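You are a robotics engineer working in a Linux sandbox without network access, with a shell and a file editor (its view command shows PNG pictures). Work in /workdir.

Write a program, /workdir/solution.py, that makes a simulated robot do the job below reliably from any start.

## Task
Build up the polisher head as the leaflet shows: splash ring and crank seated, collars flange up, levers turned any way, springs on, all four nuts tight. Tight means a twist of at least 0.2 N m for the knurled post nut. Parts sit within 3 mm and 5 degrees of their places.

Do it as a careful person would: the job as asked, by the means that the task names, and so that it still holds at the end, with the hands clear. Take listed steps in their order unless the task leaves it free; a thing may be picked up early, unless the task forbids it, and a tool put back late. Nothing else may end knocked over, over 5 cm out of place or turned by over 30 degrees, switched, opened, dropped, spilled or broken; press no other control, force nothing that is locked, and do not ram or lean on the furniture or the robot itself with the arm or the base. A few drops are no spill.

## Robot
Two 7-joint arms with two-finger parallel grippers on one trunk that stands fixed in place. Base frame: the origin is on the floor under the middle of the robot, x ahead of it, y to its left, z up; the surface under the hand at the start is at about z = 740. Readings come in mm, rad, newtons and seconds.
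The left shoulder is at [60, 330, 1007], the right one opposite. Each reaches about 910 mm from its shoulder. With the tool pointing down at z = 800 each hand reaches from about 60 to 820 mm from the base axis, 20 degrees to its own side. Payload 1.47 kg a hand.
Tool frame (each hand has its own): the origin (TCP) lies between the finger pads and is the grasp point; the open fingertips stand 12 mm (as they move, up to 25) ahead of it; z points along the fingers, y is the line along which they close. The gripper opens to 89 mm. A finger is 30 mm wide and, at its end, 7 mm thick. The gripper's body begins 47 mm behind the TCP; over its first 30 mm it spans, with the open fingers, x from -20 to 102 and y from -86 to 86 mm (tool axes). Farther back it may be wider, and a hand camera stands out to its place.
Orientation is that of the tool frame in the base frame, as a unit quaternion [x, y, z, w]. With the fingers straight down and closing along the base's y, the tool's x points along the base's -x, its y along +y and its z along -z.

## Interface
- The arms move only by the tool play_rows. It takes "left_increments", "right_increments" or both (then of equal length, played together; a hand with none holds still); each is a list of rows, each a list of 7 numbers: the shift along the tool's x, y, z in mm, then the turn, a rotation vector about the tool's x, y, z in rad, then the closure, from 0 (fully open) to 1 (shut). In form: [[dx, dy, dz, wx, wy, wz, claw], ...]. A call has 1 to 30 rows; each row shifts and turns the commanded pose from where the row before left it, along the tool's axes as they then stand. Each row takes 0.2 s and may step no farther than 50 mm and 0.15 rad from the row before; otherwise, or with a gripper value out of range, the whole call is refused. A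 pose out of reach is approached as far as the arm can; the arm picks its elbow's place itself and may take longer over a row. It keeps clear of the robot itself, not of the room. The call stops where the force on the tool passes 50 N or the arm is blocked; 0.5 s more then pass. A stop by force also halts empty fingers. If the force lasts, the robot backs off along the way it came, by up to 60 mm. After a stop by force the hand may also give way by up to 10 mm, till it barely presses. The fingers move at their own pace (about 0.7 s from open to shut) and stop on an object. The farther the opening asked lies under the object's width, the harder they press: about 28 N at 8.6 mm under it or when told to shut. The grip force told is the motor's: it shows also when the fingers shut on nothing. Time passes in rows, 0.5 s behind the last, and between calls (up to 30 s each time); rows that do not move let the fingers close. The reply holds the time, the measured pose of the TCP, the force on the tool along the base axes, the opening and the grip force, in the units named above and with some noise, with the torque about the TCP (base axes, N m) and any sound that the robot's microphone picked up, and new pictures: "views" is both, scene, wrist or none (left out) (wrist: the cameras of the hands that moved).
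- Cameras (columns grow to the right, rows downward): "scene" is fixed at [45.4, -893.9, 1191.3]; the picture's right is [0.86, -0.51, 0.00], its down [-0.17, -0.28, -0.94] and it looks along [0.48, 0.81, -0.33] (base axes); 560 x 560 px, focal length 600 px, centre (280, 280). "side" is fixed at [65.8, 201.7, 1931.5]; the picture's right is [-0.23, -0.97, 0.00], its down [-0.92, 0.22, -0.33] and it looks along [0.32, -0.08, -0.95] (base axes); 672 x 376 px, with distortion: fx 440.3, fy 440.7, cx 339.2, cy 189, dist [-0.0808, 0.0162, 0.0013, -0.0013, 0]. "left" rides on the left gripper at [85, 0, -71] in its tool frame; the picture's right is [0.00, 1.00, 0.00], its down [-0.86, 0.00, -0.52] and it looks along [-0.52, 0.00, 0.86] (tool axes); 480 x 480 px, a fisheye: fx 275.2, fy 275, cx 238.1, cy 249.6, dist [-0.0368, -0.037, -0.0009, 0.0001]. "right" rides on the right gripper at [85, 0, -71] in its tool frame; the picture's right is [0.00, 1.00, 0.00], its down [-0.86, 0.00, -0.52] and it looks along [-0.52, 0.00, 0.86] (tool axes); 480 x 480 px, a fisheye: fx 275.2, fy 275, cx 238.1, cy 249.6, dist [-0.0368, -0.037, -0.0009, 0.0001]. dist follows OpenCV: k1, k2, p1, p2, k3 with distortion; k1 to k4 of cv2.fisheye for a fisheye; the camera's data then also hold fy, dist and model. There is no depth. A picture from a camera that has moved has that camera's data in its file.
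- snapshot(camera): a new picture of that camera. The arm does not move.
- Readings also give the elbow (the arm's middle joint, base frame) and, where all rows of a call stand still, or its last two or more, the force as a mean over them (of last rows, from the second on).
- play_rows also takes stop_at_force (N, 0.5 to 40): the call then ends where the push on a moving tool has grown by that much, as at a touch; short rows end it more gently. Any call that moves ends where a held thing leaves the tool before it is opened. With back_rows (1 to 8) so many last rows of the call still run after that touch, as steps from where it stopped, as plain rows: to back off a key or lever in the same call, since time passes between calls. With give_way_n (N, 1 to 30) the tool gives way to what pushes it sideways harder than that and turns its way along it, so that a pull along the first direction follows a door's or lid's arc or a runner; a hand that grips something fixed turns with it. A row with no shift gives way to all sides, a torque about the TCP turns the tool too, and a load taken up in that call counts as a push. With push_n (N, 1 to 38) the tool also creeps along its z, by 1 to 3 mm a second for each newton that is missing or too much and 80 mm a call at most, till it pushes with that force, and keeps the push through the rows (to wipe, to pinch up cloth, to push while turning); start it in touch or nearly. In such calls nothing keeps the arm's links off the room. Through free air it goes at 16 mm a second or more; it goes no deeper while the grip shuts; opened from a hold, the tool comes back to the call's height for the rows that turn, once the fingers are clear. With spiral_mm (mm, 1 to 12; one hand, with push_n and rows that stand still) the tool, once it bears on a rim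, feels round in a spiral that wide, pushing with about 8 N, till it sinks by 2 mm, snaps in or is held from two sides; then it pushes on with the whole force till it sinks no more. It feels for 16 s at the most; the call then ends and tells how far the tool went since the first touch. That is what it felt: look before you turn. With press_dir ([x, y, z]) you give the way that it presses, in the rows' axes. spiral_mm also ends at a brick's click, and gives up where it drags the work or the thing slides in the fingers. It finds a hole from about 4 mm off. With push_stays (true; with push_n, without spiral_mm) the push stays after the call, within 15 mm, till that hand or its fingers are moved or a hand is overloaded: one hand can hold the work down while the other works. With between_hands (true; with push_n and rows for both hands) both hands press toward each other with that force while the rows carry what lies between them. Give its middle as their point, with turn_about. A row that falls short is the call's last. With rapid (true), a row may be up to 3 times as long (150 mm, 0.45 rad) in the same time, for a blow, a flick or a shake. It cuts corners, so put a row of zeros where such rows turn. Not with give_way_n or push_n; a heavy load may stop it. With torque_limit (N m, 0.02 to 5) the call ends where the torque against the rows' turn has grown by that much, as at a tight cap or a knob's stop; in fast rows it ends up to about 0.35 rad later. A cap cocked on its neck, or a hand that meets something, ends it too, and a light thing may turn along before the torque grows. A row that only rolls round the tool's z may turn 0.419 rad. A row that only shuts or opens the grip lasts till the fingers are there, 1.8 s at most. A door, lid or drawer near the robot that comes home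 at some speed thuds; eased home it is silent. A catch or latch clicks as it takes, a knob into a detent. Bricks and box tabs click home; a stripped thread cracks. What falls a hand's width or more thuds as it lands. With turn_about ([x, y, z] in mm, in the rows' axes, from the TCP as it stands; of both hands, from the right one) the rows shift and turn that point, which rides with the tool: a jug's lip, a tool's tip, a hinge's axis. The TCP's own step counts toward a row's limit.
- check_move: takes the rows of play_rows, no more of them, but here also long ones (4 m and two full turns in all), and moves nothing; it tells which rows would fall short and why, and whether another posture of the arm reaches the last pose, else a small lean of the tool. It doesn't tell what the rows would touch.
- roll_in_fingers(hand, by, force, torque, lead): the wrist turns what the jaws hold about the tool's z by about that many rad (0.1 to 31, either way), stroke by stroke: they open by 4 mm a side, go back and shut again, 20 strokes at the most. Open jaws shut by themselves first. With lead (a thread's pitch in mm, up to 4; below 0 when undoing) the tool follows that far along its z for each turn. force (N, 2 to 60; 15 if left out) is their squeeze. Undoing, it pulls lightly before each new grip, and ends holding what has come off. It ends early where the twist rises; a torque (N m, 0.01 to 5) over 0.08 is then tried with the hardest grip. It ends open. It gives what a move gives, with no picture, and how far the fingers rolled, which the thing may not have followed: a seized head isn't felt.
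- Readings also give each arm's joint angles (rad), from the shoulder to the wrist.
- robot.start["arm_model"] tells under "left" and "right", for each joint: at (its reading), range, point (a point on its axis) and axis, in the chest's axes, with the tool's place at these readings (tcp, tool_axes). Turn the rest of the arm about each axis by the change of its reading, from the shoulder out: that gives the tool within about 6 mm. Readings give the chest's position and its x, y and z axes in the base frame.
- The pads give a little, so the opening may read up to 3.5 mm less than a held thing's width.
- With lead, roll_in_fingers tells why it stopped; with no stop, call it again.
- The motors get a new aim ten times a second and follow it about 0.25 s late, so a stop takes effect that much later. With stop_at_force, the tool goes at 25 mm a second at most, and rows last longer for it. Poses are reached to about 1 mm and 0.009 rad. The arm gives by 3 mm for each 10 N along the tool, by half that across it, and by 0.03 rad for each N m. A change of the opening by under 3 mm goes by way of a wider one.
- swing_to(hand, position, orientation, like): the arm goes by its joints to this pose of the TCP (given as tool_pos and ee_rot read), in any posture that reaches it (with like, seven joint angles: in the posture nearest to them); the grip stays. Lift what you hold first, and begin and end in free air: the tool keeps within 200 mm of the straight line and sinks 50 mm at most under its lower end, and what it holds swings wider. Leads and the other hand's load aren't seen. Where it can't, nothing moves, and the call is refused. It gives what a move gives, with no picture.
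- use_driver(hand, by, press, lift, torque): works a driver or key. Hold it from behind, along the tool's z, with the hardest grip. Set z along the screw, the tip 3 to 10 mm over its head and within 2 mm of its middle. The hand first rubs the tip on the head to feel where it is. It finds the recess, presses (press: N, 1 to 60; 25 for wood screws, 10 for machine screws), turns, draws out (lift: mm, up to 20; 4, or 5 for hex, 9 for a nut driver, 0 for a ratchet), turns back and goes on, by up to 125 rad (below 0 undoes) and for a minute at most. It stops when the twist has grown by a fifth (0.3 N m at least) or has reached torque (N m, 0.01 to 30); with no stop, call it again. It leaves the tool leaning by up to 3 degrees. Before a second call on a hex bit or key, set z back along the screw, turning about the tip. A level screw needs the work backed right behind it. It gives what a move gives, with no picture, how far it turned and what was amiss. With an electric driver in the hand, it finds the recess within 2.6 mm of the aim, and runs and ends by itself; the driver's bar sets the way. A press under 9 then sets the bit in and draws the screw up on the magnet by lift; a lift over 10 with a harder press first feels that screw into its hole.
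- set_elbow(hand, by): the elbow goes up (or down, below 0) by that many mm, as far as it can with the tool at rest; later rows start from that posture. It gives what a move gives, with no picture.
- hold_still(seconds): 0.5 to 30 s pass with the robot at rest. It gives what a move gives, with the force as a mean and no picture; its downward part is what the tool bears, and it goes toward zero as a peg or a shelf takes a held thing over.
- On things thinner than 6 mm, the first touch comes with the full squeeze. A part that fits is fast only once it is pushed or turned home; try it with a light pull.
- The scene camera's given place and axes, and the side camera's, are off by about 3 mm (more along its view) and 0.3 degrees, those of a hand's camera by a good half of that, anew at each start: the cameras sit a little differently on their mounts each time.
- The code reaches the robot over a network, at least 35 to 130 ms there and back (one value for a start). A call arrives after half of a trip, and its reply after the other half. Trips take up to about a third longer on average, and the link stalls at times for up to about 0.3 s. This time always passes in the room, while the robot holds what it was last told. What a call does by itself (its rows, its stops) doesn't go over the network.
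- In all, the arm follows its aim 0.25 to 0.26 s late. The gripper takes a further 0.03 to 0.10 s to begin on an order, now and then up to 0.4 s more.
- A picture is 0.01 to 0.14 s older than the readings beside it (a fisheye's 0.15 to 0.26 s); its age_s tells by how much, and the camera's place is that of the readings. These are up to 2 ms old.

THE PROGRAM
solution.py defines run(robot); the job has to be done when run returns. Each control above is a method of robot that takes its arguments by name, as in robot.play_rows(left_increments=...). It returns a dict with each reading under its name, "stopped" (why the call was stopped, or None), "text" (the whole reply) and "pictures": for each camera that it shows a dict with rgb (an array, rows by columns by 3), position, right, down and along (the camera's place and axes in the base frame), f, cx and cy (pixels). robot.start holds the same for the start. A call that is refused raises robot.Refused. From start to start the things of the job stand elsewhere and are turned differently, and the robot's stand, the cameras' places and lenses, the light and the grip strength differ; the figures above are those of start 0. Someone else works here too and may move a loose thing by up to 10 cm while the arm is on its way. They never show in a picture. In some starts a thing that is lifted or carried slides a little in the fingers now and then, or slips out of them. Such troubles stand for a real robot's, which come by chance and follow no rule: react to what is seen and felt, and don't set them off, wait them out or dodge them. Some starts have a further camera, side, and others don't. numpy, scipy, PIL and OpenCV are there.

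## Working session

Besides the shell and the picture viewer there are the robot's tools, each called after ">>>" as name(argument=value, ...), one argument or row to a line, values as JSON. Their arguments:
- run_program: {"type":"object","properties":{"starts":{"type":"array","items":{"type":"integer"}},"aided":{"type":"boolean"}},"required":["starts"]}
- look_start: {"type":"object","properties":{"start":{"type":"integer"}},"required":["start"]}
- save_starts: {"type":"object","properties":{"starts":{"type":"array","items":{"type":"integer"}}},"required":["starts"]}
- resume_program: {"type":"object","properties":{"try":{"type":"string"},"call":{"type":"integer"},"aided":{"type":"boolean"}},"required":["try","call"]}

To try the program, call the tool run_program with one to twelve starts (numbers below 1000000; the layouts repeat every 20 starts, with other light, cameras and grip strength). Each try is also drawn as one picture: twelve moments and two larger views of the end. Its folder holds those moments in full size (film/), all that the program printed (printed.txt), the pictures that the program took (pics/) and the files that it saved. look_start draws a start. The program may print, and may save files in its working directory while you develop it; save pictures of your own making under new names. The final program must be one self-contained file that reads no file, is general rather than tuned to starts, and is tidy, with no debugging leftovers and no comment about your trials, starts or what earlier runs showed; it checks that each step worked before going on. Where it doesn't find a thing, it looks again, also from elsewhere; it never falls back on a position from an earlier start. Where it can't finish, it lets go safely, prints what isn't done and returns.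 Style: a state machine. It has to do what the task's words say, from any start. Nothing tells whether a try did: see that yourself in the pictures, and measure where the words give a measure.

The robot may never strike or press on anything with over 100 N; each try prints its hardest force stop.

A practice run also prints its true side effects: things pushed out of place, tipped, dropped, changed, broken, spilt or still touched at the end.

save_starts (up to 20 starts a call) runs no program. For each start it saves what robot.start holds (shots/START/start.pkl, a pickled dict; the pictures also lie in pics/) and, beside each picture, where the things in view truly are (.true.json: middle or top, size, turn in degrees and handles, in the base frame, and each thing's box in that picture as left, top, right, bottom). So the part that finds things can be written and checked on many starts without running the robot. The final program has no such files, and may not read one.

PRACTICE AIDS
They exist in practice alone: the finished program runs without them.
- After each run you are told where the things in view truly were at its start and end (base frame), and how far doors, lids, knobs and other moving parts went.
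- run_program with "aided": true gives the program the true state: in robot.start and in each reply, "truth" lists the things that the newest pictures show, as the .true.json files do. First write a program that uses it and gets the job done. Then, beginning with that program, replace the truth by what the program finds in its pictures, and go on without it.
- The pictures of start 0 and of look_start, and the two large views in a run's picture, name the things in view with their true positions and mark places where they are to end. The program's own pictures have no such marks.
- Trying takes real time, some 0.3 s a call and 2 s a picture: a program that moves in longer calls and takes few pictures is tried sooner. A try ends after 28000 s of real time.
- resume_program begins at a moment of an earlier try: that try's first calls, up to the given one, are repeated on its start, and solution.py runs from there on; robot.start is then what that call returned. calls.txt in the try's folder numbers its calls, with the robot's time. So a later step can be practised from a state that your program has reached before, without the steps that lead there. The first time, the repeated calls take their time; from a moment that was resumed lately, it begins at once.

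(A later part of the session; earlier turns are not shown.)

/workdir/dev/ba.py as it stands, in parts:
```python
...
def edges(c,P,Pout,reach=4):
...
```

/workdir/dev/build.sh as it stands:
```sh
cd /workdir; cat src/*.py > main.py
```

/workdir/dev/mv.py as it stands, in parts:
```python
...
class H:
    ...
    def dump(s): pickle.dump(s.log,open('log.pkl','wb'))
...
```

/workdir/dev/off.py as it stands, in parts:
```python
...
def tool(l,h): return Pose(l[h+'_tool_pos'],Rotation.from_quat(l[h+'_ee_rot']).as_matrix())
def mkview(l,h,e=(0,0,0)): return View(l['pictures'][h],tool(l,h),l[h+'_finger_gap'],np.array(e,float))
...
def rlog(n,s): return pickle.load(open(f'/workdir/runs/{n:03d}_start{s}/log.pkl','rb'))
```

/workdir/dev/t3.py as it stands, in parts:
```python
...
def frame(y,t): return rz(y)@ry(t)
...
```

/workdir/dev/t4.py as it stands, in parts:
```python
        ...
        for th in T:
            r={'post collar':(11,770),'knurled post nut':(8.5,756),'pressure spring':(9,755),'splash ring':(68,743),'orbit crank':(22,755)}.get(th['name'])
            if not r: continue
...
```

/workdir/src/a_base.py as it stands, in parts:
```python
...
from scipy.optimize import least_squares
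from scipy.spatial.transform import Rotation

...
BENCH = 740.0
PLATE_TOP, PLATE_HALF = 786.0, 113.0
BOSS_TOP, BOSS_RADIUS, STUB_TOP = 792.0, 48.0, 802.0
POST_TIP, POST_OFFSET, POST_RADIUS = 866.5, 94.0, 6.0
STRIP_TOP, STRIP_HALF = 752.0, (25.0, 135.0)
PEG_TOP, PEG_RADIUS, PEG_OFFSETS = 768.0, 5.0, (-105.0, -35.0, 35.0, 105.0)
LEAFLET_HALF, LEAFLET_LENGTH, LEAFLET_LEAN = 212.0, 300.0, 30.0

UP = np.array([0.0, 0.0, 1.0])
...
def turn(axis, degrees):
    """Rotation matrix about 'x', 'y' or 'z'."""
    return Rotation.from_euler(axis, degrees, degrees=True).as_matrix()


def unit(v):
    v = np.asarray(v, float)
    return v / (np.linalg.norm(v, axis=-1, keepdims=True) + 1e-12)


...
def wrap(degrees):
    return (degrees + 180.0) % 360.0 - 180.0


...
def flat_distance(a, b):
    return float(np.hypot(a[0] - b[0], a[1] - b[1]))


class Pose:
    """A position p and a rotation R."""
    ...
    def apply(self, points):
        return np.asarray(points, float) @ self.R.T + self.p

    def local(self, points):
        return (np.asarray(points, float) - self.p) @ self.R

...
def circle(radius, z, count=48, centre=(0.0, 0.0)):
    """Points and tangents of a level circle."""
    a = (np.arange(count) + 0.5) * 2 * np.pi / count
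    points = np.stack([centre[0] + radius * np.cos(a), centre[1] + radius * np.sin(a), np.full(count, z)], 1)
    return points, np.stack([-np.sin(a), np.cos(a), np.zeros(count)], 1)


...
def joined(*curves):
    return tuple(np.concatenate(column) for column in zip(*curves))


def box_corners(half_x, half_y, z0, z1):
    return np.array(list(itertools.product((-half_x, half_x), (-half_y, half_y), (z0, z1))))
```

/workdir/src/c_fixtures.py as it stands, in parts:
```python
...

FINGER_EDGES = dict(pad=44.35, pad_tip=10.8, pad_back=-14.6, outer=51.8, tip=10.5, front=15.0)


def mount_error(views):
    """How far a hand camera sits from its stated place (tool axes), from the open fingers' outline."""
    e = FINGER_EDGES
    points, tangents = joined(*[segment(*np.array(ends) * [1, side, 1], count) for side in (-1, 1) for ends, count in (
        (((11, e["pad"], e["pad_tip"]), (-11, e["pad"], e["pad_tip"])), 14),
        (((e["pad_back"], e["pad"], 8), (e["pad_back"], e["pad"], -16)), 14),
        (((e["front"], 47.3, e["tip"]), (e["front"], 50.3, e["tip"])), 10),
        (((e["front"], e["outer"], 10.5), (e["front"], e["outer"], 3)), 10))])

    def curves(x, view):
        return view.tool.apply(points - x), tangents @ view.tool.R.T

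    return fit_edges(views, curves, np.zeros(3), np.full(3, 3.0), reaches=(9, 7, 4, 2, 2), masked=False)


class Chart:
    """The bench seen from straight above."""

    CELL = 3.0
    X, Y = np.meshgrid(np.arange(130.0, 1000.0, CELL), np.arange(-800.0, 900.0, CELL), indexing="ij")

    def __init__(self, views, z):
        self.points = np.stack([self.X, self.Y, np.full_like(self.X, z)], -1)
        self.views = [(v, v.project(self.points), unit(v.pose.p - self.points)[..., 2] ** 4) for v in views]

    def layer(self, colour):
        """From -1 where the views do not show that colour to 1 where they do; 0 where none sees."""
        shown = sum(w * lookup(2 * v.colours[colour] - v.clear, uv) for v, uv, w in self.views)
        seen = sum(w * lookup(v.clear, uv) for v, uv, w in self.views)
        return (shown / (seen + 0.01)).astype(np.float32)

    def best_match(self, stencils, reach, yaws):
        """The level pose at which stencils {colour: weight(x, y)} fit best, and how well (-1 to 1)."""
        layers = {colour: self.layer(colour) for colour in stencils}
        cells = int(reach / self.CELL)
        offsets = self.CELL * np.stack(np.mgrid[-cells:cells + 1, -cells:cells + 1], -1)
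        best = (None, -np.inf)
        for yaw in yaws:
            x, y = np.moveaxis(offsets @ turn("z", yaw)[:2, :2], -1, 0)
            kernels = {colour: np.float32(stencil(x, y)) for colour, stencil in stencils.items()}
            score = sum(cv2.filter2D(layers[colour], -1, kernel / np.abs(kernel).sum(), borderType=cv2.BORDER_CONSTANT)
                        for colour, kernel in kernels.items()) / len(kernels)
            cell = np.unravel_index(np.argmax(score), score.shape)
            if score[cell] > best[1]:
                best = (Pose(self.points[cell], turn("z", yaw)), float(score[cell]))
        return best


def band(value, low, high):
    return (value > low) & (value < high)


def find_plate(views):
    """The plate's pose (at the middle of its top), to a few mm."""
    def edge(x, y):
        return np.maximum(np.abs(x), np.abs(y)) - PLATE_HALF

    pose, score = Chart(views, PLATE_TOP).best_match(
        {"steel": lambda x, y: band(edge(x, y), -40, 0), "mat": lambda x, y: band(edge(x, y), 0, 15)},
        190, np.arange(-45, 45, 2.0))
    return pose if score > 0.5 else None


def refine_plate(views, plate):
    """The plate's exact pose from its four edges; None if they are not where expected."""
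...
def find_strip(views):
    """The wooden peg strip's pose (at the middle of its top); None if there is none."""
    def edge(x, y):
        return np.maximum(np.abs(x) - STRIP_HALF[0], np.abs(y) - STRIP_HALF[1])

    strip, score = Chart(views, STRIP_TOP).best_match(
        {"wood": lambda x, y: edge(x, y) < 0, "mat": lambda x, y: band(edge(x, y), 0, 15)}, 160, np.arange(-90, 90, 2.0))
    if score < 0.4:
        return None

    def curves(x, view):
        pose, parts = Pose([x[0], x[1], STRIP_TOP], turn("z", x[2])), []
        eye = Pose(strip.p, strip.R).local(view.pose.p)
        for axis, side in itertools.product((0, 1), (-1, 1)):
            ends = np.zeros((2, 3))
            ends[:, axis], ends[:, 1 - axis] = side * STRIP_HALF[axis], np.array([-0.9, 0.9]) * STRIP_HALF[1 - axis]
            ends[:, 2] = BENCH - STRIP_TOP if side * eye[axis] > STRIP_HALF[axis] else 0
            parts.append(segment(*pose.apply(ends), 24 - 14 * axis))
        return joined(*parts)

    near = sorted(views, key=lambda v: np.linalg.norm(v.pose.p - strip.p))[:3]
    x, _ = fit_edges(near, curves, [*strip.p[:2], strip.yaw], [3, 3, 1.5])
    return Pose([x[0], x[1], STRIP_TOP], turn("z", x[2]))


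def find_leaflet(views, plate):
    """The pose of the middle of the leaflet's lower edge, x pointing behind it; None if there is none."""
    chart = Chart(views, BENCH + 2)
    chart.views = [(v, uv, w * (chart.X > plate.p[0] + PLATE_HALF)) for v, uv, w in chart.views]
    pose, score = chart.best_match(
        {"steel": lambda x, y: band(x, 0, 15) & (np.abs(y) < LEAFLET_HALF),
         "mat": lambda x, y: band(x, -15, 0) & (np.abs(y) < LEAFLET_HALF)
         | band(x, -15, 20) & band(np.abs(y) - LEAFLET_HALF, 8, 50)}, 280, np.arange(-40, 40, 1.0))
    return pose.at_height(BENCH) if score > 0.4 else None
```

```bash
cd /workdir; head -42 runs/011_start0/printed.txt | cut -c1-200 | sed -e 's/ right \[/ [/' 
```

```text
open t 207.9 [378.6, -25.2, 886.6] [0.848, -0.529, 0.008, 0.005] F [0.0, 0.3, 0.2] T [-0.01, 0.0, -0.01] gap 37.8 0.2 None
back t 210.8 [377.0, -22.6, 884.5] [-0.131, 0.991, -0.005, 0.005] F [-0.6, -0.7, 1.0] T [-0.05, -0.03, 0.01] gap 37.8 0.1 None
centre t 211.6 [377.9, -23.1, 886.4] [-0.131, 0.991, -0.002, 0.001] F [-0.1, 0.1, 0.1] T [0.01, 0.02, 0.05] gap 37.8 0.1 None
shut t 212.5 [378.5, -23.9, 886.6] [-0.13, 0.991, 0.0, -0.001] F [1.4, -1.1, 0.2] T [-0.04, 0.03, -0.03] gap 26.7 27.9 None
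stroke t 215.6 [378.0, -24.1, 885.6] [-0.612, 0.791, 0.001, 0.001] F [0.9, -0.8, 0.2] T [-0.02, 0.01, 0.01] gap 26.7 27.6 None
total 5.229 [0.358, 0.014, 0.41, 2.276, -0.007, 0.852, 2.597] 9.911288738250732
open t 216.6 [378.0, -24.0, 885.6] [-0.61, 0.792, 0.0, 0.001] F [0.3, -0.1, 0.0] T [0.01, 0.03, 0.01] gap 37.0 0.1 None
back t 219.9 [378.0, -23.7, 885.6] [-0.115, 0.993, 0.001, 0.001] F [0.1, 0.7, -0.3] T [0.0, 0.02, 0.0] gap 37.2 0.0 None
centre t 220.7 [378.1, -23.7, 885.6] [-0.114, 0.993, 0.001, 0.001] F [-1.0, 0.4, -0.1] T [0.01, 0.01, 0.02] gap 37.2 0.0 None
shut t 221.6 [377.8, -24.3, 885.6] [-0.113, 0.994, -0.003, -0.002] F [-0.1, -3.1, 0.2] T [-0.07, -0.04, 0.01] gap 27.0 27.9 None
stroke t 224.9 [378.0, -24.3, 884.7] [-0.614, 0.789, -0.001, 0.001] F [2.1, -2.6, 0.0] T [-0.01, 0.04, 0.02] gap 27.0 27.4 None
total 10.411000000000001 [0.377, 0.014, 0.391, 2.278, -0.01, 0.85, 2.592] 9.760111093521118
open t 225.8 [377.7, -23.9, 884.6] [-0.616, 0.788, -0.001, 0.001] F [0.7, 0.1, 0.7] T [0.03, -0.03, 0.01] gap 37.4 0.2 None
back t 229.2 [378.0, -23.9, 885.0] [-0.116, 0.993, 0.001, 0.0] F [-0.1, 0.5, -0.2] T [0.0, 0.01, 0.02] gap 37.4 0.1 None
centre t 229.9 [376.9, -23.3, 885.1] [-0.115, 0.993, 0.001, 0.0] F [-0.8, -0.5, 0.3] T [-0.01, -0.01, 0.01] gap 37.4 0.0 None
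shut t 231.0 [377.5, -24.1, 885.4] [-0.114, 0.993, -0.004, -0.003] F [1.3, -2.6, 1.6] T [-0.05, -0.04, -0.02] gap 26.9 28.1 None
stroke t 234.2 [378.0, -24.7, 884.1] [-0.61, 0.792, -0.002, -0.001] F [-0.2, -3.2, 3.4] T [0.01, 0.0, 0.03] gap 26.9 28.4 None
total 15.609000000000002 [0.391, 0.017, 0.377, 2.276, -0.012, 0.852, 2.604] 9.480693340301514
open t 235.5 [377.9, -24.8, 884.1] [-0.609, 0.793, -0.002, -0.001] F [0.2, -1.4, -0.1] T [-0.01, 0.03, 0.01] gap 37.0 0.0 None
back t 238.9 [376.9, -23.4, 883.5] [-0.122, 0.993, -0.001, -0.002] F [0.2, 0.0, -0.3] T [0.03, 0.0, 0.02] gap 37.0 0.1 None
centre t 239.6 [378.2, -24.2, 883.5] [-0.121, 0.993, -0.001, -0.002] F [-0.1, 0.4, 0.3] T [-0.02, -0.01, -0.01] gap 37.0 0.2 None
shut t 240.6 [378.2, -24.1, 883.5] [-0.121, 0.993, -0.001, -0.002] F [-0.5, -0.4, -0.4] T [0.0, -0.04, -0.04] gap 26.6 27.8 None
stroke t 243.7 [378.1, -24.0, 882.8] [-0.61, 0.792, 0.0, -0.001] F [-0.6, 0.0, 0.2] T [-0.01, 0.03, -0.03] gap 26.6 28.0 None
total 20.822000000000003 [0.401, 0.021, 0.367, 2.278, -0.01, 0.846, 2.604] 9.87042236328125
open t 244.7 [378.1, -23.9, 882.8] [-0.61, 0.792, 0.0, -0.001] F [0.0, 0.3, 0.2] T [0.02, 0.0, -0.02] gap 37.2 0.0 None
back t 248.0 [377.4, -24.3, 883.0] [-0.12, 0.993, 0.001, 0.002] F [0.0, -0.3, 0.2] T [0.02, 0.01, 0.02] gap 37.2 0.0 None
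centre t 248.8 [378.5, -24.7, 883.0] [-0.119, 0.993, -0.003, 0.0] F [-0.3, -0.1, 0.0] T [0.0, 0.0, -0.02] gap 37.2 0.0 None
shut t 249.7 [379.1, -23.8, 883.0] [-0.119, 0.993, -0.002, -0.001] F [0.0, 1.1, 0.1] T [0.0, 0.04, 0.0] gap 27.0 28.1 None
stroke t 252.8 [378.3, -23.0, 882.0] [-0.612, 0.791, 0.001, -0.001] F [0.9, 2.1, 0.8] T [0.0, 0.03, 0.02] gap 27.0 27.8 None
total 26.019000000000002 [0.419, 0.023, 0.349, 2.276, -0.009, 0.845, 2.595] 11.94937801361084
open t 253.8 [377.8, -23.8, 881.1] [-0.612, 0.791, 0.001, -0.001] F [-0.3, -0.6, -0.1] T [0.0, -0.02, 0.05] gap 36.8 0.1 None
back t 257.1 [377.9, -24.0, 880.9] [-0.115, 0.993, -0.002, -0.001] F [-0.9, 0.4, -0.6] T [-0.01, -0.02, 0.0] gap 36.8 0.0 None
centre t 257.9 [377.0, -23.5, 882.5] [-0.114, 0.993, 0.001, 0.002] F [0.3, 0.2, 0.0] T [0.02, -0.03, -0.01] gap 36.8 0.0 None
shut t 258.8 [377.0, -24.5, 882.8] [-0.113, 0.994, 0.0, 0.001] F [-0.1, -2.1, 0.8] T [-0.03, 0.0, -0.01] gap 26.7 27.5 None
stroke t 261.9 [377.8, -25.1, 881.4] [-0.612, 0.791, -0.002, -0.001] F [-1.2, -3.3, 3.4] T [-0.01, -0.01, 0.02] gap 26.7 28.3 None
total 31.216 [0.408, 0.021, 0.36, 2.281, -0.014, 0.845, 2.602] 10.653481721878052
open t 263.3 [377.8, -25.1, 881.3] [-0.61, 0.792, -0.002, -0.001] F [-0.7, 0.3, 0.1] T [-0.01, 0.01, -0.03] gap 36.8 0.0 None
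back t 266.6 [377.5, -24.0, 881.0] [-0.12, 0.993, 0.001, -0.002] F [0.1, -0.1, 0.5] T [0.01, 0.01, -0.01] gap 36.8 0.1 None
centre t 267.4 [377.8, -23.2, 880.8] [-0.119, 0.993, -0.001, 0.001] F [0.8, -0.2, 0.1] T [0.0, -0.03, -0.06] gap 36.8 0.1 None
shut t 268.3 [378.0, -24.2, 880.7] [-0.119, 0.993, -0.002, 0.001] F [0.3, -3.2, 0.6] T [-0.06, 0.04, 0.0] gap 26.9 27.7 None
stroke t 271.1 [377.4, -24.0, 880.2] [0.973, -0.231, 0.002, -0.002] F [-1.0, -0.3, -0.1] T [0.0, 0.01, -0.06] gap 26.0 28.3 stopped in row 11 (right hand): the torque grew by the amount asked; t
total 35.054 [0.396, 0.019, 0.372, 2.288, -0.01, 0.831, 1.241] 8.580911636352539
```

```bash
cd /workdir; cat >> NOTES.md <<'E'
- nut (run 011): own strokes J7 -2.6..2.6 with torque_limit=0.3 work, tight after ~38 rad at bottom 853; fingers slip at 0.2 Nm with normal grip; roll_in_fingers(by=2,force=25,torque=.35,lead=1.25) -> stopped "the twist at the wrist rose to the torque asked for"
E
python - <<'E'
s=open('src/a_base.py').read()
s=s.replace('''LEAFLET_HALF, LEAFLET_LENGTH, LEAFLET_LEAN = 212.0, 300.0, 30.0
''','''LEAFLET_HALF, LEAFLET_DEPTH, LEAFLET_HEIGHT = 212.0, 170.0, 295.0
''')
s=s.replace('''def box_corners(half_x, half_y, z0, z1):
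    return np.array(list(itertools.product((-half_x, half_x), (-half_y, half_y), (z0, z1))))
''','''def box_corners(half_x, half_y, z0, z1):
    return np.array(list(itertools.product((-half_x, half_x), (-half_y, half_y), (z0, z1))))


def drum_corners(radius, z0, z1, centre=(0.0, 0.0)):
    return np.concatenate([circle(1.04 * radius, z, 12, centre)[0] for z in (z0, z1)])


def sheet(corner, side_a, side_b, step):
    """A grid of points on a parallelogram."""
    a, b = (np.linspace(0, 1, int(np.linalg.norm(side) / step) + 2)[:, None] * side for side in (side_a, side_b))
    return (np.asarray(corner) + a[:, None] + b).reshape(-1, 3)


def block(half_x, half_y, z0, z1, step):
    """A grid of points on the top and the sides of a box."""
    x, y, z = np.diag([2 * half_x, 2 * half_y, z0 - z1])
    corner = np.array([-half_x, -half_y, z1])
    return np.concatenate([sheet(corner + offset, a, b, step)
                           for offset, a, b in ((0, x, y), (0, x, z), (y, x, z), (0, y, z), (x, y, z))])


def pin(radius, z0, z1, centre):
    """Points on an upright pin."""
    return np.concatenate([circle(radius, z, 8, centre)[0] for z in np.arange(z1, z0, -4.0)])
''')
s=s.replace("from scipy.spatial.transform","from scipy.spatial import ConvexHull\nfrom scipy.spatial.transform")
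open('src/a_base.py','w').write(s)
E
cat > src/b_view.py <<'E'
# ---------------------------------------------------------------- pictures

def ramp(value, low, high):
    return np.clip((value - low) / (high - low), 0.0, 1.0)


def lookup(image, uv, interpolation=cv2.INTER_LINEAR):
    """Samples an image at an array of pixel positions; outside it reads zero."""
    flat = np.ascontiguousarray(uv, np.float32).reshape(-1, 2)
    padded = np.concatenate([flat, np.zeros((-len(flat) % 1024, 2), np.float32)]).reshape(-1, 1024, 2)
    values = cv2.remap(image, padded, None, interpolation)
    return values.reshape((-1,) + image.shape[2:])[:len(flat)].reshape(uv.shape[:-1] + image.shape[2:])


def grown(mask, pixels):
    return cv2.dilate(np.uint8(mask), cv2.getStructuringElement(cv2.MORPH_ELLIPSE, (2 * pixels + 1,) * 2)) > 0


def fingertip(gap):
    """How far the fingertips stand ahead of the TCP at this opening."""
    return float(np.interp(gap, [0, 20, 40, 56, 70, 80, 89], [24.5, 24.6, 23.5, 21.6, 18.8, 15.8, 12.0]))


class View:
    """A hand camera's fisheye picture, with its colours sorted against the green mat."""

    def __init__(self, picture, tool, gap, mount_error=(0.0, 0.0, 0.0)):
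        self.rgb = picture["rgb"]
        self.tool, self.gap = tool, gap
        u, _, vt = np.linalg.svd(np.array([picture["right"], picture["down"], picture["along"]], float).T)
        self.pose = Pose(np.array(picture["position"], float) + tool.R @ mount_error, u @ vt)
        self.focal = np.array([picture["f"], picture.get("fy", picture["f"])], np.float32)
        self.centre = np.array([picture["cx"], picture["cy"]], np.float32)
        self.dist = [float(k) for k in picture["dist"]]

    def _spread(self, theta):
        k, t2 = self.dist, np.minimum(theta * theta, 1.4)
        return 1 + t2 * (k[0] + t2 * (k[1] + t2 * (k[2] + t2 * k[3])))

    def pixels(self, q):
        """The pixels of points given in the camera's frame."""
        r = np.sqrt(q[..., 0] ** 2 + q[..., 1] ** 2) + 1e-6
        theta = np.arctan2(r, q[..., 2])
        return q[..., :2] * (theta * self._spread(theta) / r)[..., None] * self.focal + self.centre

    def project(self, points):
        return self.pixels(self.pose.local(points))

    def point_at(self, uv, z):
        """Where the ray through a pixel is at height z (one height or several)."""
        offset = (np.asarray(uv) - self.centre) / self.focal
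        theta = radius = np.linalg.norm(offset)
        for _ in range(8):
            theta = radius / self._spread(theta)
        ray = self.pose.R @ np.r_[unit(offset) * np.sin(theta), np.cos(theta)]
        return self.pose.p + np.multiply.outer((z - self.pose.p[2]) / min(ray[2], -1e-3), ray)

    def mask_of(self, bodies, grow=0):
        """The pixels that convex bodies, each given by its corners, cover."""
        mask = np.zeros(self.rgb.shape[:2], np.uint8)
        for corners in bodies:
            triangles = corners[ConvexHull(corners).simplices]
            steps = int(np.ptp(corners, axis=0).max() / 25) + 1
            outlines = np.linspace(triangles, np.roll(triangles, -1, 1), steps, endpoint=False, axis=2)
            for outline in np.round(self.project(outlines)).astype(np.int32):
                cv2.fillPoly(mask, [outline.reshape(-1, 2)], 1)
        return grown(mask, grow)

    @functools.cached_property
    def lit(self):
        """1 inside the lens circle and above the gripper's body."""
        rows, columns = np.indices(self.rgb.shape[:2]) - self.centre[::-1, None, None]
        return np.float32((np.hypot(columns, rows) < 0.97 * self.focal[0]) & (rows < 0.55 * self.focal[1]))

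    def fingers(self, grow):
        half, tip = self.gap / 2, fingertip(self.gap)
        return self.mask_of([self.tool.apply(box_corners(half_x, (y1 - y0) / 2, z0, z1) + [0, side * (half + (y0 + y1) / 2), 0])
                             for side in (-1, 1) for half_x, y0, y1, z0, z1 in (
                                 (15, 0, 7.5, tip - 40, tip - 0.5), (11, 0, 15, tip - 52, tip - 10),
                                 (11, 0, 45, tip - 64, tip - 45))], grow)

    @functools.cached_property
    def clear(self):
        """1 where the room is seen: inside the lens circle and not behind the gripper."""
        return self.lit * ~self.fingers(2)

    @functools.cached_property
    def _tints(self):
        """Log ratios of red and of blue to green, less those of the mat."""
        rgb = cv2.GaussianBlur(np.float32(self.rgb), (0, 0), 0.5) + 4
        red, blue = np.log(rgb[..., 0] / rgb[..., 1]), np.log(rgb[..., 2] / rgb[..., 1])
        green = (red < -0.25) & (blue < 0.05) & (blue > -0.35) & (rgb[..., 1] > 45) & (self.clear > 0)
        mat = [np.median(c[green]) for c in (red, blue)] if green.sum() > 300 else [-0.46, -0.13]
        return red - mat[0], blue - mat[1]

    def colour(self, name):
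        """How much each pixel looks like mat, grey, wood, brass or blue (0 to 1)."""
        red, blue = self._tints
        cool = blue - 0.37 * red
        if name == "mat":
            return (1 - ramp(red, 0.1, 0.3)) * (1 - ramp(np.abs(blue), 0.1, 0.22))
        if name == "grey":
            return ramp(red, 0.08, 0.34) * ramp(cool, -0.2, -0.1) * (1 - ramp(cool, 0.14, 0.26))
        if name == "blue":
            return ramp(cool, 0.12, 0.36)
        brass = 1 - ramp(blue - 0.14 * ramp(np.float32(self.rgb[..., 1]), 215, 250), -0.3, -0.14)
        return brass if name == "brass" else ramp(red, 0.3, 0.5) * (1 - ramp(cool, -0.2, -0.1)) * (1 - brass)

    def evidence(self, name, within=1.0):
        """From -1 (not that colour) to 1 (that colour); 0 where nothing can be told."""
        return np.float32((2 * self.colour(name) - 1) * self.clear * within)

    @functools.cached_property
    def slopes(self):
        """The structure tensor (xx, xy, yy) of the picture's brightness steps."""
        image = cv2.GaussianBlur(np.sqrt(np.float32(self.rgb)), (0, 0), 0.6)
        dx, dy = (cv2.Scharr(image, -1, *order, scale=1 / 32) for order in ((1, 0), (0, 1)))
        return np.stack([(a * b).sum(2) for a, b in ((dx, dx), (dx, dy), (dy, dy))], -1)

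    def find_edges(self, points, tangents, reach):
        """Looks across the projected curve for the strongest colour step near each of its points.

        Returns the pixels found, the directions searched and the strength of each step.
        """
        uv = self.project(points)
        along = unit(self.project(points + 0.1 * tangents) - uv)
        across = np.stack([along[:, 1], -along[:, 0]], 1)
        steps = np.arange(-reach - 1, reach + 1.01, 0.5)
        profile = lookup(np.float32(self.rgb), uv[:, None] + across[:, None] * steps[:, None], cv2.INTER_CUBIC)
        slope, steps = np.linalg.norm(profile[:, 2:] - profile[:, :-2], axis=2), steps[1:-1]
        best = np.argmax((slope * np.exp(-0.5 * (steps / reach) ** 2))[:, 1:-1], 1) + 1
        before, peak, after = (slope[np.arange(len(best)), best + i] for i in (-1, 0, 1))
        shift = steps[best] + 0.5 * np.clip(0.5 * (before - after) / np.minimum(before - 2 * peak + after, -1e-6), -1, 1)
        return uv + across * shift[:, None], across, peak


def fit_edges(views, curves, start, sigma, reaches=(4, 3, 2, 2), masked=True):
    """Adjusts parameters until model curves lie on the edges in the pictures.

    curves(x, view) gives the points and tangents; sigma says how far each parameter is expected
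    to be from start. Returns the parameters and the share of points that lie on an edge.
    """
    start = x = np.array(start, float)
    share = 0.0
    for reach in reaches:
        found = []
        for view in views:
            points, tangents = curves(x, view)
            uv, across, strength = view.find_edges(points, tangents, reach)
            seen = lookup(view.clear, uv) > 0.5 if masked else np.ones(len(uv), bool)
            found.append((view, uv, across, ramp(strength, 4, 14) * seen, seen))

        def misses(x):
            return np.concatenate([((v.project(curves(x, v)[0]) - uv) * across).sum(1) for v, uv, across, _, _ in found])

        weight = np.concatenate([f[3] for f in found])
        x = least_squares(lambda x: np.r_[misses(x) * weight, 0.5 * (x - start) / sigma], x,
                          loss="soft_l1", f_scale=0.3, x_scale=sigma, max_nfev=12).x
        seen = np.concatenate([f[4] for f in found])
        share = float(((np.abs(misses(x)) < 1.0) & (weight > 0.4)).sum() / max(seen.sum(), 0.4 * len(seen)))
    return x, share


E
python - <<'E'
s=open('/workdir/src/c_fixtures.py').read()
a=s.index('class Chart:'); b=s.index('def band(')
s=s[:a]+'''class Chart:
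    """The bench seen from straight above, at one height."""

    CELL = 4.0
    X, Y = np.meshgrid(np.arange(120.0, 1000.0, CELL), np.arange(-800.0, 900.0, CELL), indexing="ij")

    def __init__(self, views, z, colours):
        """Each colour's layer runs from -1 (not shown there) to 1 (shown); it is 0 where no view sees."""
        self.points = np.stack([self.X, self.Y, np.full_like(self.X, z)], -1)
        shown, seen = dict.fromkeys(colours, 0.0), 0.01
        for view in views:
            uv, weight = view.project(self.points), unit(view.pose.p - self.points)[..., 2] ** 4
            seen = seen + weight * lookup(view.clear, uv)
            for colour in colours:
                shown[colour] = shown[colour] + weight * lookup(view.evidence(colour), uv)
        self.layers = {colour: np.float32(shown[colour] / seen) for colour in colours}

    def best_match(self, stencils, reach, yaws, allowed=True):
        """The level pose at which stencils {colour: weight(x, y)} fit best, and how well (-1 to 1)."""
        cells = int(reach / self.CELL)
        offsets = self.CELL * np.stack(np.mgrid[-cells:cells + 1, -cells:cells + 1], -1)
        best = (None, -np.inf)
        for yaw in yaws:
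            x, y = np.moveaxis(offsets @ turn("z", yaw)[:2, :2], -1, 0)
            kernels = {colour: np.float32(stencil(x, y)) for colour, stencil in stencils.items()}
            score = sum(cv2.filter2D(self.layers[colour], -1, kernel / kernel.sum(), borderType=cv2.BORDER_CONSTANT)
                        for colour, kernel in kernels.items()) * allowed / len(kernels)
            cell = np.unravel_index(np.argmax(score), score.shape)
            if score[cell] > best[1]:
                best = (Pose(self.points[cell], turn("z", yaw)), float(score[cell]))
        return best


'''+s[b:]
s=s.replace('''Chart(views, PLATE_TOP).best_match(
        {"steel": lambda x, y: band(edge(x, y), -40, 0), "mat": lambda x, y: band(edge(x, y), 0, 15)},
        190, np.arange(-45, 45, 2.0))''','''Chart(views, PLATE_TOP, ("grey", "mat")).best_match(
        {"grey": lambda x, y: band(edge(x, y), -40, 0), "mat": lambda x, y: band(edge(x, y), 0, 15)},
        190, np.arange(-45, 45, 3.0))''')
s=s.replace('''Chart(views, STRIP_TOP).best_match(
        {"wood": lambda x, y: edge(x, y) < 0, "mat": lambda x, y: band(edge(x, y), 0, 15)}, 160, np.arange(-90, 90, 2.0))''','''Chart(views, STRIP_TOP, ("wood", "mat")).best_match(
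        {"wood": lambda x, y: edge(x, y) < 0, "mat": lambda x, y: band(edge(x, y), 0, 15)}, 160, np.arange(-90, 90, 3.0))''')
s=s.replace("x, _ = fit_edges(near, curves, [*strip.p[:2], strip.yaw], [3, 3, 1.5])","x, _ = fit_edges(near, curves, [*strip.p[:2], strip.yaw], [3, 3, 1.5], reaches=(5, 3, 2))")
a=s.index('def find_leaflet')
s=s[:a]+'''def find_leaflet(chart, plate):
    """The pose of the middle of the leaflet's lower edge, x pointing behind it; None if there is none."""
    pose, score = chart.best_match(
        {"grey": lambda x, y: band(x, 0, 16) & (np.abs(y) < LEAFLET_HALF),
         "mat": lambda x, y: band(x, -16, 0) & (np.abs(y) < LEAFLET_HALF)
         | band(x, -16, 20) & band(np.abs(y) - LEAFLET_HALF, 8, 50)},
        280, np.arange(-30, 30, 1.0), chart.X > plate.p[0] + PLATE_HALF)
    return pose if score > 0.4 else None


def find_outline(chart):
    """The corners of the green mat."""
    _, labels, stats, _ = cv2.connectedComponentsWithStats(np.uint8(chart.layers["mat"] > 0.5), connectivity=4)
    points = chart.points[labels == 1 + np.argmax(stats[1:, cv2.CC_STAT_AREA])]
    return points[ConvexHull(points[:, :2]).vertices]


'''
s=s.replace('''FINGER_EDGES = dict(pad=44.35, pad_tip=10.8, pad_back=-14.6, outer=51.8, tip=10.5, front=15.0)


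''','')
s=s.replace('''    e = FINGER_EDGES
''','').replace('''        (((11, e["pad"], e["pad_tip"]), (-11, e["pad"], e["pad_tip"])), 14),
        (((e["pad_back"], e["pad"], 8), (e["pad_back"], e["pad"], -16)), 14),
        (((e["front"], 47.3, e["tip"]), (e["front"], 50.3, e["tip"])), 10),
        (((e["front"], e["outer"], 10.5), (e["front"], e["outer"], 3)), 10))])''','''        (((11, 44.35, 10.8), (-11, 44.35, 10.8)), 14),
        (((-14.6, 44.35, 8), (-14.6, 44.35, -16)), 14),
        (((15, 47.3, 10.5), (15, 50.3, 10.5)), 10),
        (((15, 51.8, 10), (15, 51.8, 3)), 10))])''')
open('/workdir/src/c_fixtures.py','w').write(s)
E
cat > src/d_parts.py <<'E'
# ---------------------------------------------------------------- the parts

def lathe(profile, step, frame=Pose()):
    """Points, normals and areas on the surface that a profile of (radius, z) corners sweeps about z."""
    bands = []
    for (r0, z0), (r1, z1) in zip(profile, profile[1:]):
        length = np.hypot(r1 - r0, z1 - z0)
        rows = max(1, round(length / step))
        for t in (np.arange(rows) + 0.5) / rows:
            radius = r0 + t * (r1 - r0)
            count = max(6, int(2 * np.pi * radius / step))
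            points, tangents = circle(radius, z0 + t * (z1 - z0), count)
            normals = (np.cross(tangents, UP) * (z0 - z1) + UP * (r1 - r0)) / length
            bands.append((frame.apply(points), normals @ frame.R.T, np.full(count, 2 * np.pi * radius * length / rows / count)))
    return joined(*bands)


def slab(half_x, half_y, half_z, step, frame):
    """Points, normals and areas on the faces of a box."""
    half, faces = np.array([half_x, half_y, half_z]), []
    for axis, side in itertools.product(range(3), (-1, 1)):
        counts = np.maximum(1, np.round(2 * half / step)).astype(int)
        ticks = [[side * h] if i == axis else (2 * (np.arange(n) + 0.5) / n - 1) * h for i, (h, n) in enumerate(zip(half, counts))]
        points = np.array(list(itertools.product(*ticks)))
        faces.append((frame.apply(points), np.tile(side * frame.R[:, axis], (len(points), 1)),
                      np.full(len(points), 4 * half.prod() / half[axis] / len(points))))
    return joined(*faces)


def rim(radius, z, facing, centre=(0.0, 0.0)):
    """Points, tangents, face normals and lengths along a sharp circular edge of a face that looks up or down."""
    count = int(np.clip(4 * radius, 16, 90))
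    points, tangents = circle(radius, z, count, centre)
    return points, tangents, np.tile(facing * UP, (count, 1)), np.full(count, 2 * np.pi * radius / count)


def flank(profile, frame=Pose()):
    """Axis points, directions, radii, flares and lengths along a round body whose two outlines show."""
    pieces = []
    for (r0, z0), (r1, z1) in zip(profile, profile[1:]):
        count = int(abs(z1 - z0) / 2) + 1
        t = (np.arange(count) + 0.5) / count
        pieces.append((frame.apply(np.outer(z0 + t * (z1 - z0), UP)), np.tile(frame.R[:, 2], (count, 1)), r0 + t * (r1 - r0),
                       np.full(count, (r1 - r0) / (z1 - z0)), np.full(count, abs(z1 - z0) / count)))
    return joined(*pieces)


@dataclass(eq=False)
class Kind:
    """A kind of part. Its frame sits in the middle of its top face, with z up its bore."""

    name: str
    count: int
    colour: str
    mirrors: bool          # polished: faces that reflect the bench do not show its colour
    radius: float
    height: float
    skin: tuple            # surface points, normals, areas
    rims: tuple
    flanks: tuple
    bodies: list           # corners of convex pieces that cover it
    core: tuple            # radius, bottom and top of the drum that hides the rest from view
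    rests: list            # (roll, pitch) in which it may lie; the first is the upright one
    keyed: bool            # its turn about z shows
    seat: float            # height of its top face when assembled
    width: float           # between the fingers
    depth: float           # how far the fingertips reach below its top face


def round_kind(name, count, colour, mirrors, profile, step, rims, rests, seat, width, depth):
    """A part turned from a profile of (radius, z) corners, which runs outward along its top and down."""
    radius, height = max(r for r, _ in profile), -min(z for _, z in profile)
    walls = [(a, b) for a, b in zip(profile, profile[1:]) if a[0] == b[0] and a[1] > b[1]]
    widest = next(wall for wall in walls if wall[0][0] == radius)
    return Kind(name, count, colour, mirrors, radius, height, lathe(profile, step), joined(*[rim(*r) for r in rims]),
                joined(*map(flank, walls)), [drum_corners(radius, -height, 0)], (radius, widest[1][1], widest[0][1]),
                rests, False, seat, width, depth)


def ring_kind():
    ring = round_kind("splash ring", 1, "grey", False, [(50, -13), (86, -13), (86, 0), (90, 0), (90, -16), (50, -16)], 6.0,
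                      [(90, 0, 1), (50, -13, 1), (90, -16, -1), (50, -16, -1)], [(0, 0)], PLATE_TOP + 16, 8.0, 11.0)
    ring.core = (0.0, -1.0, 0.0)
    return ring


def crank_kind():
    crank = round_kind("crank", 1, "brass", True, [(0, 0), (27.5, 0), (28, -0.5), (28, -15), (0, -15)], 2.8,
                       [(28, -0.5, 1), (5.2, 12, 1, (12, 0)), (28, -15, -1)], [(0, 0), (0, 90), (0, 180)],
                       BOSS_TOP + 15, 56.0, 9.0)
    points, normals, areas = lathe([(0, 12), (5.2, 12)], 1.5, Pose([12, 0, 0]))
    crank.skin = joined(crank.skin, (points, normals, -3 * areas))   # the steel pin counts against brass
    crank.bodies.append(drum_corners(5.5, 0, 12, (12, 0)))
    crank.keyed = True
    return crank


HANDLE = Pose([10, 0, -6.5], turn("y", 83))
HANDLE_PROFILE = [(0, 50.5), (4.2, 48.5), (6.6, 44), (7.0, 39), (3.3, 10), (3.3, 2)]


def lever_kind():
    lever = round_kind("lever", 4, "grey", True, [(6.5, 0), (12, 0), (12, -18), (6.5, -18)], 2.2,
                       [(12, 0, 1), (6.5, 0, 1), (12, -18, -1), (6.5, -18, -1)],
                       [(0, 13), (0, 0), (0, -13)] + [(roll, 0) for roll in (-90, -60, -30, 30, 60, 90, 180)],
                       PLATE_TOP + 49, 24.0, 13.0)
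    tab = Pose(R=turn("z", 151)) @ Pose([19, 0, -16.5])
    lever.skin = joined(lever.skin, lathe(HANDLE_PROFILE, 2.2, HANDLE), slab(7.4, 4.5, 1.5, 2.2, tab))
    lever.flanks = joined(lever.flanks, flank(HANDLE_PROFILE[1:], HANDLE))
    lever.bodies += [HANDLE.apply(np.concatenate([circle(r + 0.5, z, 8)[0] for r, z in HANDLE_PROFILE])),
                     tab.apply(box_corners(7.4, 4.5, -1.5, 1.5))]
    lever.keyed = True
    return lever


RING, CRANK, LEVER = ring_kind(), crank_kind(), lever_kind()
COLLAR = round_kind("collar", 4, "grey", True, [(6.5, 0), (16, 0), (16, -4), (13.3, -4), (13.3, -30), (6.5, -30)], 2.4,
                    [(16, 0, 1), (6.5, 0, 1), (13.3, -30, -1), (6.5, -30, -1)], [(0, 0), (0, 95), (0, 180)],
                    PLATE_TOP + 30, 32.0, 11.0)
SPRING = round_kind("spring", 4, "blue", False, [(7.5, 0), (10.2, 0), (10.2, -18), (7.5, -18)], 1.8,
                    [(10.2, -1, 1), (10.2, -17, -1)], [(0, 0), (0, 90)], LEVER.seat + 18, 21.0, 14.5)
NUT = round_kind("nut", 4, "brass", True, [(4.5, 0), (11.5, 0), (13.5, -2), (13.5, -16), (4.5, -16)], 2.0,
                 [(13.3, -2, 1), (4.5, 0, 1), (13.3, -14, -1), (4.5, -16, -1)], [(0, 0), (0, 90)], SPRING.seat + 16, 26.5, 12.5)
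KINDS = [RING, CRANK, COLLAR, LEVER, SPRING, NUT]


@dataclass(eq=False)
class Part:
    kind: Kind
    pose: Pose
    seen_from: float = np.inf      # distance of the camera that measured the pose
    failures: int = 0

    @property
    def points(self):
        return self.pose.apply(self.kind.skin[0])

    @property
    def bodies(self):
        return [self.pose.apply(corners) for corners in self.kind.bodies]


# ---------------------------------------------------------------- matching a part to pictures

EDGE_WEIGHT = 5.0      # mm² of matching colour that one mm of sharp edge is worth


def hidden(kind, points, rays):
    """Whether the part's core lies between these points and the camera."""
    radius, bottom, top = kind.core
    climb = np.where(np.abs(rays[..., 2]) < 1e-4, 1e-4, rays[..., 2])
    a, b = (bottom + 0.3 - points[..., 2]) / climb, (top - 0.3 - points[..., 2]) / climb
    enter, leave = np.maximum(np.minimum(a, b), 0), np.maximum(a, b)
    x, y, dx, dy = points[..., 0], points[..., 1], rays[..., 0], rays[..., 1]
    t = np.clip(-(x * dx + y * dy) / (dx * dx + dy * dy + 1e-6), enter, leave)
    return (leave > enter) & ((x + t * dx) ** 2 + (y + t * dy) ** 2 < max(radius - 0.4, 0) ** 2)


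def dot(a, b):
    return np.einsum("...i,...i->...", a, b)


class Matcher:
    """Scores many poses of one kind of part against one view, by its colour's area and by its edges."""

    def __init__(self, kind, view, evidence, near, edges=True):
        self.kind, self.view, self.evidence, self.edges = kind, view, evidence, edges
        self.range = float(np.linalg.norm(view.pose.p - near))

    def _frames(self, P, R):
        """For each pose: the camera's place in the part's frame, and the part's axes in the camera's."""
        camera = self.view.pose
        return np.float32(np.einsum("hji,hj->hi", R, camera.p - P))[:, None], np.float32(R.transpose(0, 2, 1) @ camera.R)

    def shown(self, P, R, subset=slice(None)):
        """The pixels of the surface points and the area in which each shows the part's colour."""
        points, normals, areas = (np.float32(column[subset]) for column in self.kind.skin)
        eye, axes = self._frames(P, R)
        rays = eye - points
        squares = dot(rays, rays)
        rays /= np.sqrt(squares)[..., None]
        facing = np.maximum(dot(rays, normals), 0)
        weight = facing * areas * (self.range ** 2 / squares) * ~hidden(self.kind, points, rays)
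        if self.kind.mirrors:
            up = np.float32(R[:, 2])
            weight *= ramp(2 * facing * (up @ normals.T) - dot(rays, up[:, None]), -0.25, 0.1)
        return self.view.pixels((points - eye) @ axes), weight

    def colour_score(self, P, R, subset=slice(None)):
        uv, weight = self.shown(P, R, subset)
        return (weight * lookup(self.evidence, uv)).sum(1)

    def outline(self, P, R):
        """The pixels of the part's edges, their directions and the length that each stands for."""
        eye, axes = self._frames(P, R)
        points, tangents, normals, lengths = map(np.float32, self.kind.rims)
        weight = lengths * ramp(dot(unit(eye - points), normals), 0.0, 0.3)
        curves = [np.broadcast_arrays(points, tangents, weight[..., None])]
        centres, along, radii, flares, lengths = map(np.float32, self.kind.flanks)
        across = np.cross(along, unit(eye - centres))
        weight = 0.5 * lengths * np.linalg.norm(across, axis=-1)
        for side in (unit(across), -unit(across)):
            curves.append(np.broadcast_arrays(centres + radii[:, None] * side, along + flares[:, None] * side, weight[..., None]))
        points, tangents, weight = (np.concatenate(column, 1) for column in zip(*curves))
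        uv = self.view.pixels((points - eye) @ axes)
        heading = unit(self.view.pixels((points + 0.2 * tangents - eye) @ axes) - uv)
        return uv, heading, weight[..., 0] * ~hidden(self.kind, points, unit(eye - points)) * lookup(self.view.clear, uv)

    def edge_score(self, P, R):
        uv, along, weight = self.outline(P, R)
        xx, xy, yy = np.moveaxis(lookup(self.view.slopes, uv, cv2.INTER_CUBIC), -1, 0)
        dx, dy = along[..., 0], along[..., 1]
        step = np.sqrt(np.maximum(xx * dy * dy - 2 * xy * dx * dy + yy * dx * dx - 0.3 * (xx + yy), 0))
        return EDGE_WEIGHT * (weight * (step / (step + 0.8) - 0.15)).sum(1)

    def scorer(self, pose):
        """A score function for poses near this one."""
        points, normals, _ = self.kind.skin
        front = dot(unit(pose.local(self.view.pose.p) - points), normals) > -0.25
        terms = [self.edge_score] * self.edges
        if self.evidence is not None:
            terms.append(functools.partial(self.colour_score, subset=front))
        return lambda P, R: sum(term(P, R) for term in terms)

    def agreement(self, pose):
        """The share of the part that can be judged in this view, and how well its colour is found there (-1 to 1)."""
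        uv, weight = self.shown(pose.p[None], pose.R[None])
        weight = np.maximum(weight, 0)
        judged = float((weight * lookup(np.float32(self.evidence != 0), uv)).sum())
        return judged / (float(weight.sum()) + 1e-6), float((weight * lookup(self.evidence, uv)).sum()) / (judged + 1e-6)


def refine(matchers, pose, sigma, axes=np.eye(3), stiffness=0.5, rounds=14):
    """Searches near a pose for the best match; returns the pose and its score.

    sigma gives the expected shifts (mm) along, and turns (degrees) about, the three axes; zero fixes one.
    """
    sigma = np.array(sigma, float)
    free = np.flatnonzero(sigma)
    scorers = [matcher.scorer(pose) for matcher in matchers]
    random, batch = np.random.default_rng(0), 10 * len(free)

    def poses(x):
        full = np.zeros((len(x), 6))
        full[:, free] = x * sigma[free]
        return pose.p + full[:, :3] @ axes.T, Rotation.from_rotvec(full[:, 3:] @ axes.T, degrees=True).as_matrix() @ pose.R

    def scores(x):
        return sum(scorer(*poses(x)) for scorer in scorers) - stiffness * (x * x).sum(1)

    mean, spread = np.zeros(len(free)), np.eye(len(free))
    weights = np.log(batch // 4 + 0.5) - np.log(np.arange(batch // 4) + 1)
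    weights /= weights.sum()
    for _ in range(rounds):
        steps = random.multivariate_normal(np.zeros(len(free)), spread, batch)
        steps[0] = 0
        best = steps[np.argsort(-scores(mean + steps))[:len(weights)]]
        mean, spread = mean + weights @ best, 0.45 * spread + 0.55 * (best.T * weights) @ best
    P, R = poses(mean[None])
    return Pose(P[0], R[0]), float(scores(mean[None])[0])


def resting_poses(matcher, pixel, support):
    """Every way the part may lie on a support so that its coloured area is centred on this pixel."""
    kind, view = matcher.kind, matcher.view
    options = [(index, turn("z", yaw) @ turn("y", pitch) @ turn("x", roll))
               for index, (roll, pitch) in enumerate(kind.rests)
               for yaw in (range(0, 360, 15) if kind.keyed or pitch % 180 else [0])]
    R = np.array([rotation for _, rotation in options])
    heights = support - (R[:, 2] @ kind.skin[0].T).min(1)
    P = view.point_at(pixel, heights)
    weight = np.maximum(matcher.shown(P, R, slice(None, None, 3))[1], 0) + 1e-6
    centroids = np.einsum("hij,hj->hi", R, weight @ kind.skin[0][::3] / weight.sum(1, keepdims=True))
    return np.array([index for index, _ in options]), view.point_at(pixel, heights + centroids[:, 2]) - centroids, R


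def identify(matchers, pixel, supports):
    """The best pose for a part seen round this pixel of the first view, and its score.

    One view only tells the resting poses apart; with more the pose is free.
    """
    kind = matchers[0].kind
    rests, P, R = joined(*[resting_poses(matchers[0], pixel, z) for z in supports])
    rough = sum(matcher.colour_score(P, R, slice(None, None, 3)) for matcher in matchers)
    order = list(np.argsort(-rough))
    tried = {next(i for i in order if rests[i] == rest) for rest in [0, *list(dict.fromkeys(rests[order]))[:len(matchers) + 1]]}
    results = []
    for i in tried:
        yaw = 8 if kind.keyed or kind.rests[rests[i]][1] % 180 else 0
        sigma = [3, 3, 3, 10, 10, yaw] if len(matchers) > 1 else [3, 3, 0, 0, 0, yaw]
        pose, score = refine(matchers, Pose(P[i], R[i]), sigma, rounds=8 + 4 * len(matchers))
        results.append((pose, score * (1.0 if rests[i] == 0 else 0.9)))
    return max(results, key=lambda result: result[1])


E
cat > src/e_bench.py <<'E'
# ---------------------------------------------------------------- what is on the bench

def pads(pose, offsets):
    return [pose.apply([x, y, 0])[:2] for x, y in offsets]


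class Bench:
    """The fixtures, the loose parts and the parts already in place."""

    def __init__(self, plate, strip, leaflet, outline):
        self.plate, self.strip, self.leaflet, self.outline = plate, strip, leaflet, outline
        self.loose, self.placed = [], []

    @property
    def posts(self):
        return pads(self.plate, itertools.product((-POST_OFFSET, POST_OFFSET), repeat=2))

    @property
    def pegs(self):
        return pads(self.strip, [(0, y) for y in PEG_OFFSETS]) if self.strip else []

    def seats(self, kind):
        """The places of this kind that are still empty."""
        centres = self.posts if kind.count == 4 else [self.plate.p[:2]]
        return [Pose([*centre, kind.seat], self.plate.R) for centre in centres
                if not any(part.kind is kind and flat_distance(part.pose.p, centre) < 20 for part in self.placed)]

    def supports(self, point):
        """The heights on which a part near this point may rest."""
        if self.strip and np.all(np.abs(self.strip.local(point)[:2]) < np.add(STRIP_HALF, 20)):
            return [BENCH, STRIP_TOP]
        return [BENCH]

    def fixture_points(self):
        clouds = [self.plate.apply(block(PLATE_HALF + 2, PLATE_HALF + 2, BENCH - PLATE_TOP, 0, 6.0)),
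                  self.plate.apply(lathe([(0, BOSS_TOP - PLATE_TOP), (BOSS_RADIUS, BOSS_TOP - PLATE_TOP)], 6.0)[0]),
                  pin(7, BOSS_TOP, STUB_TOP, self.plate.p[:2])]
        clouds += [pin(POST_RADIUS, PLATE_TOP, POST_TIP, post) for post in self.posts]
        clouds += [pin(PEG_RADIUS, STRIP_TOP, PEG_TOP, peg) for peg in self.pegs]
        if self.strip:
            clouds.append(self.strip.apply(block(*STRIP_HALF, BENCH - STRIP_TOP, 0, 4.0)))
        if self.leaflet:
            half, slope, back = LEAFLET_HALF + 8, [LEAFLET_DEPTH, 0, LEAFLET_HEIGHT], [LEAFLET_DEPTH, 0, 0]
            clouds.append(self.leaflet.apply(sheet([-8, -half, 0], slope, [0, 2 * half, 0], 7.0)))
            sides = [sheet([-8, y, 0], back, [0, 0, LEAFLET_HEIGHT], 7.0) for y in (-half, half)]
            clouds += [self.leaflet.apply(p[p[:, 2] * LEAFLET_DEPTH < (p[:, 0] + 8) * LEAFLET_HEIGHT]) for p in sides]
        return np.concatenate(clouds)

    def obstacles(self, without=None):
        """Points on everything but one part."""
        return np.concatenate([self.fixture_points()] + [part.points[::2] for part in self.loose + self.placed if part is not without])

    # Finding the loose parts.

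    def searchable(self, view):
        """For each colour, the pixels where it can only belong to a loose part."""
        room = ~view.mask_of([np.concatenate([self.outline, self.outline - UP])])
        known = [body for part in self.placed if part.kind is not RING for body in part.bodies]
        if self.leaflet:
            wedge = [(x, y, z) for y in (-LEAFLET_HALF - 8, LEAFLET_HALF + 8) for x, z in (
                (-5, 0), (LEAFLET_DEPTH + 30, 0), (LEAFLET_DEPTH + 30, LEAFLET_HEIGHT + 60))]
            known.append(self.leaflet.apply(wedge))
        coloured = ~grown(room | view.mask_of(known), 3)
        steel = [self.plate.apply(box_corners(PLATE_HALF + 2, PLATE_HALF + 2, BENCH - PLATE_TOP, 0))]
        steel += [drum_corners(POST_RADIUS + 1, PLATE_TOP, POST_TIP, post) for post in self.posts]
        steel += [drum_corners(PEG_RADIUS + 1, STRIP_TOP, PEG_TOP, peg) for peg in self.pegs]
        return {"blue": coloured, "brass": coloured.copy(), "grey": coloured & ~view.mask_of(steel, 2)}

    def update(self, view):
        """Checks the known parts against a view, forgets those that are gone and adds new ones."""
        free = self.searchable(view)

        def explain(part):
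            cover = view.mask_of(part.bodies, 3)
            for mask in free.values():
                mask &= ~cover

        for part in sorted(self.loose, key=lambda part: np.linalg.norm(part.pose.p - view.pose.p)):
            if steepness(view, part.pose.p) > 0.55 and not self.confirm(part, view, free[part.kind.colour]):
                self.loose.remove(part)
            else:
                explain(part)
        for colour, mask in free.items():
            for _ in range(2):
                new = [part for part in map(functools.partial(self.recognise, view, colour, mask), blobs(view, colour, mask)) if part]
                for part in new:
                    self.add(part)
                    explain(part)
                if not new:
                    break

    def confirm(self, part, view, mask):
        """Measures a known part again; False if the view shows that it is not there."""
        matcher = Matcher(part.kind, view, view.evidence(part.kind.colour, mask), part.pose.p)
        judged, agreement = matcher.agreement(part.pose)
        if judged < 0.7 or (agreement > 0.2 and matcher.range > max(part.seen_from, 200)):
            return True
        pose, _ = refine([matcher], part.pose, [2, 2, 0, 0, 0, 4 * (part.kind.keyed or part.pose.tilt > 45)], rounds=10)
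        if matcher.agreement(pose)[1] < 0.2:
            return matcher.range > 1.5 * part.seen_from and agreement > -0.6
        part.pose, part.seen_from = pose, matcher.range
        return True

    def recognise(self, view, colour, mask, blob):
        """The part that best explains a blob of this colour; None if none does."""
        pixel, point, area = blob
        evidence, best = view.evidence(colour, mask), (None, 0.0)
        for kind in KINDS:
            matcher = Matcher(kind, view, evidence, point)
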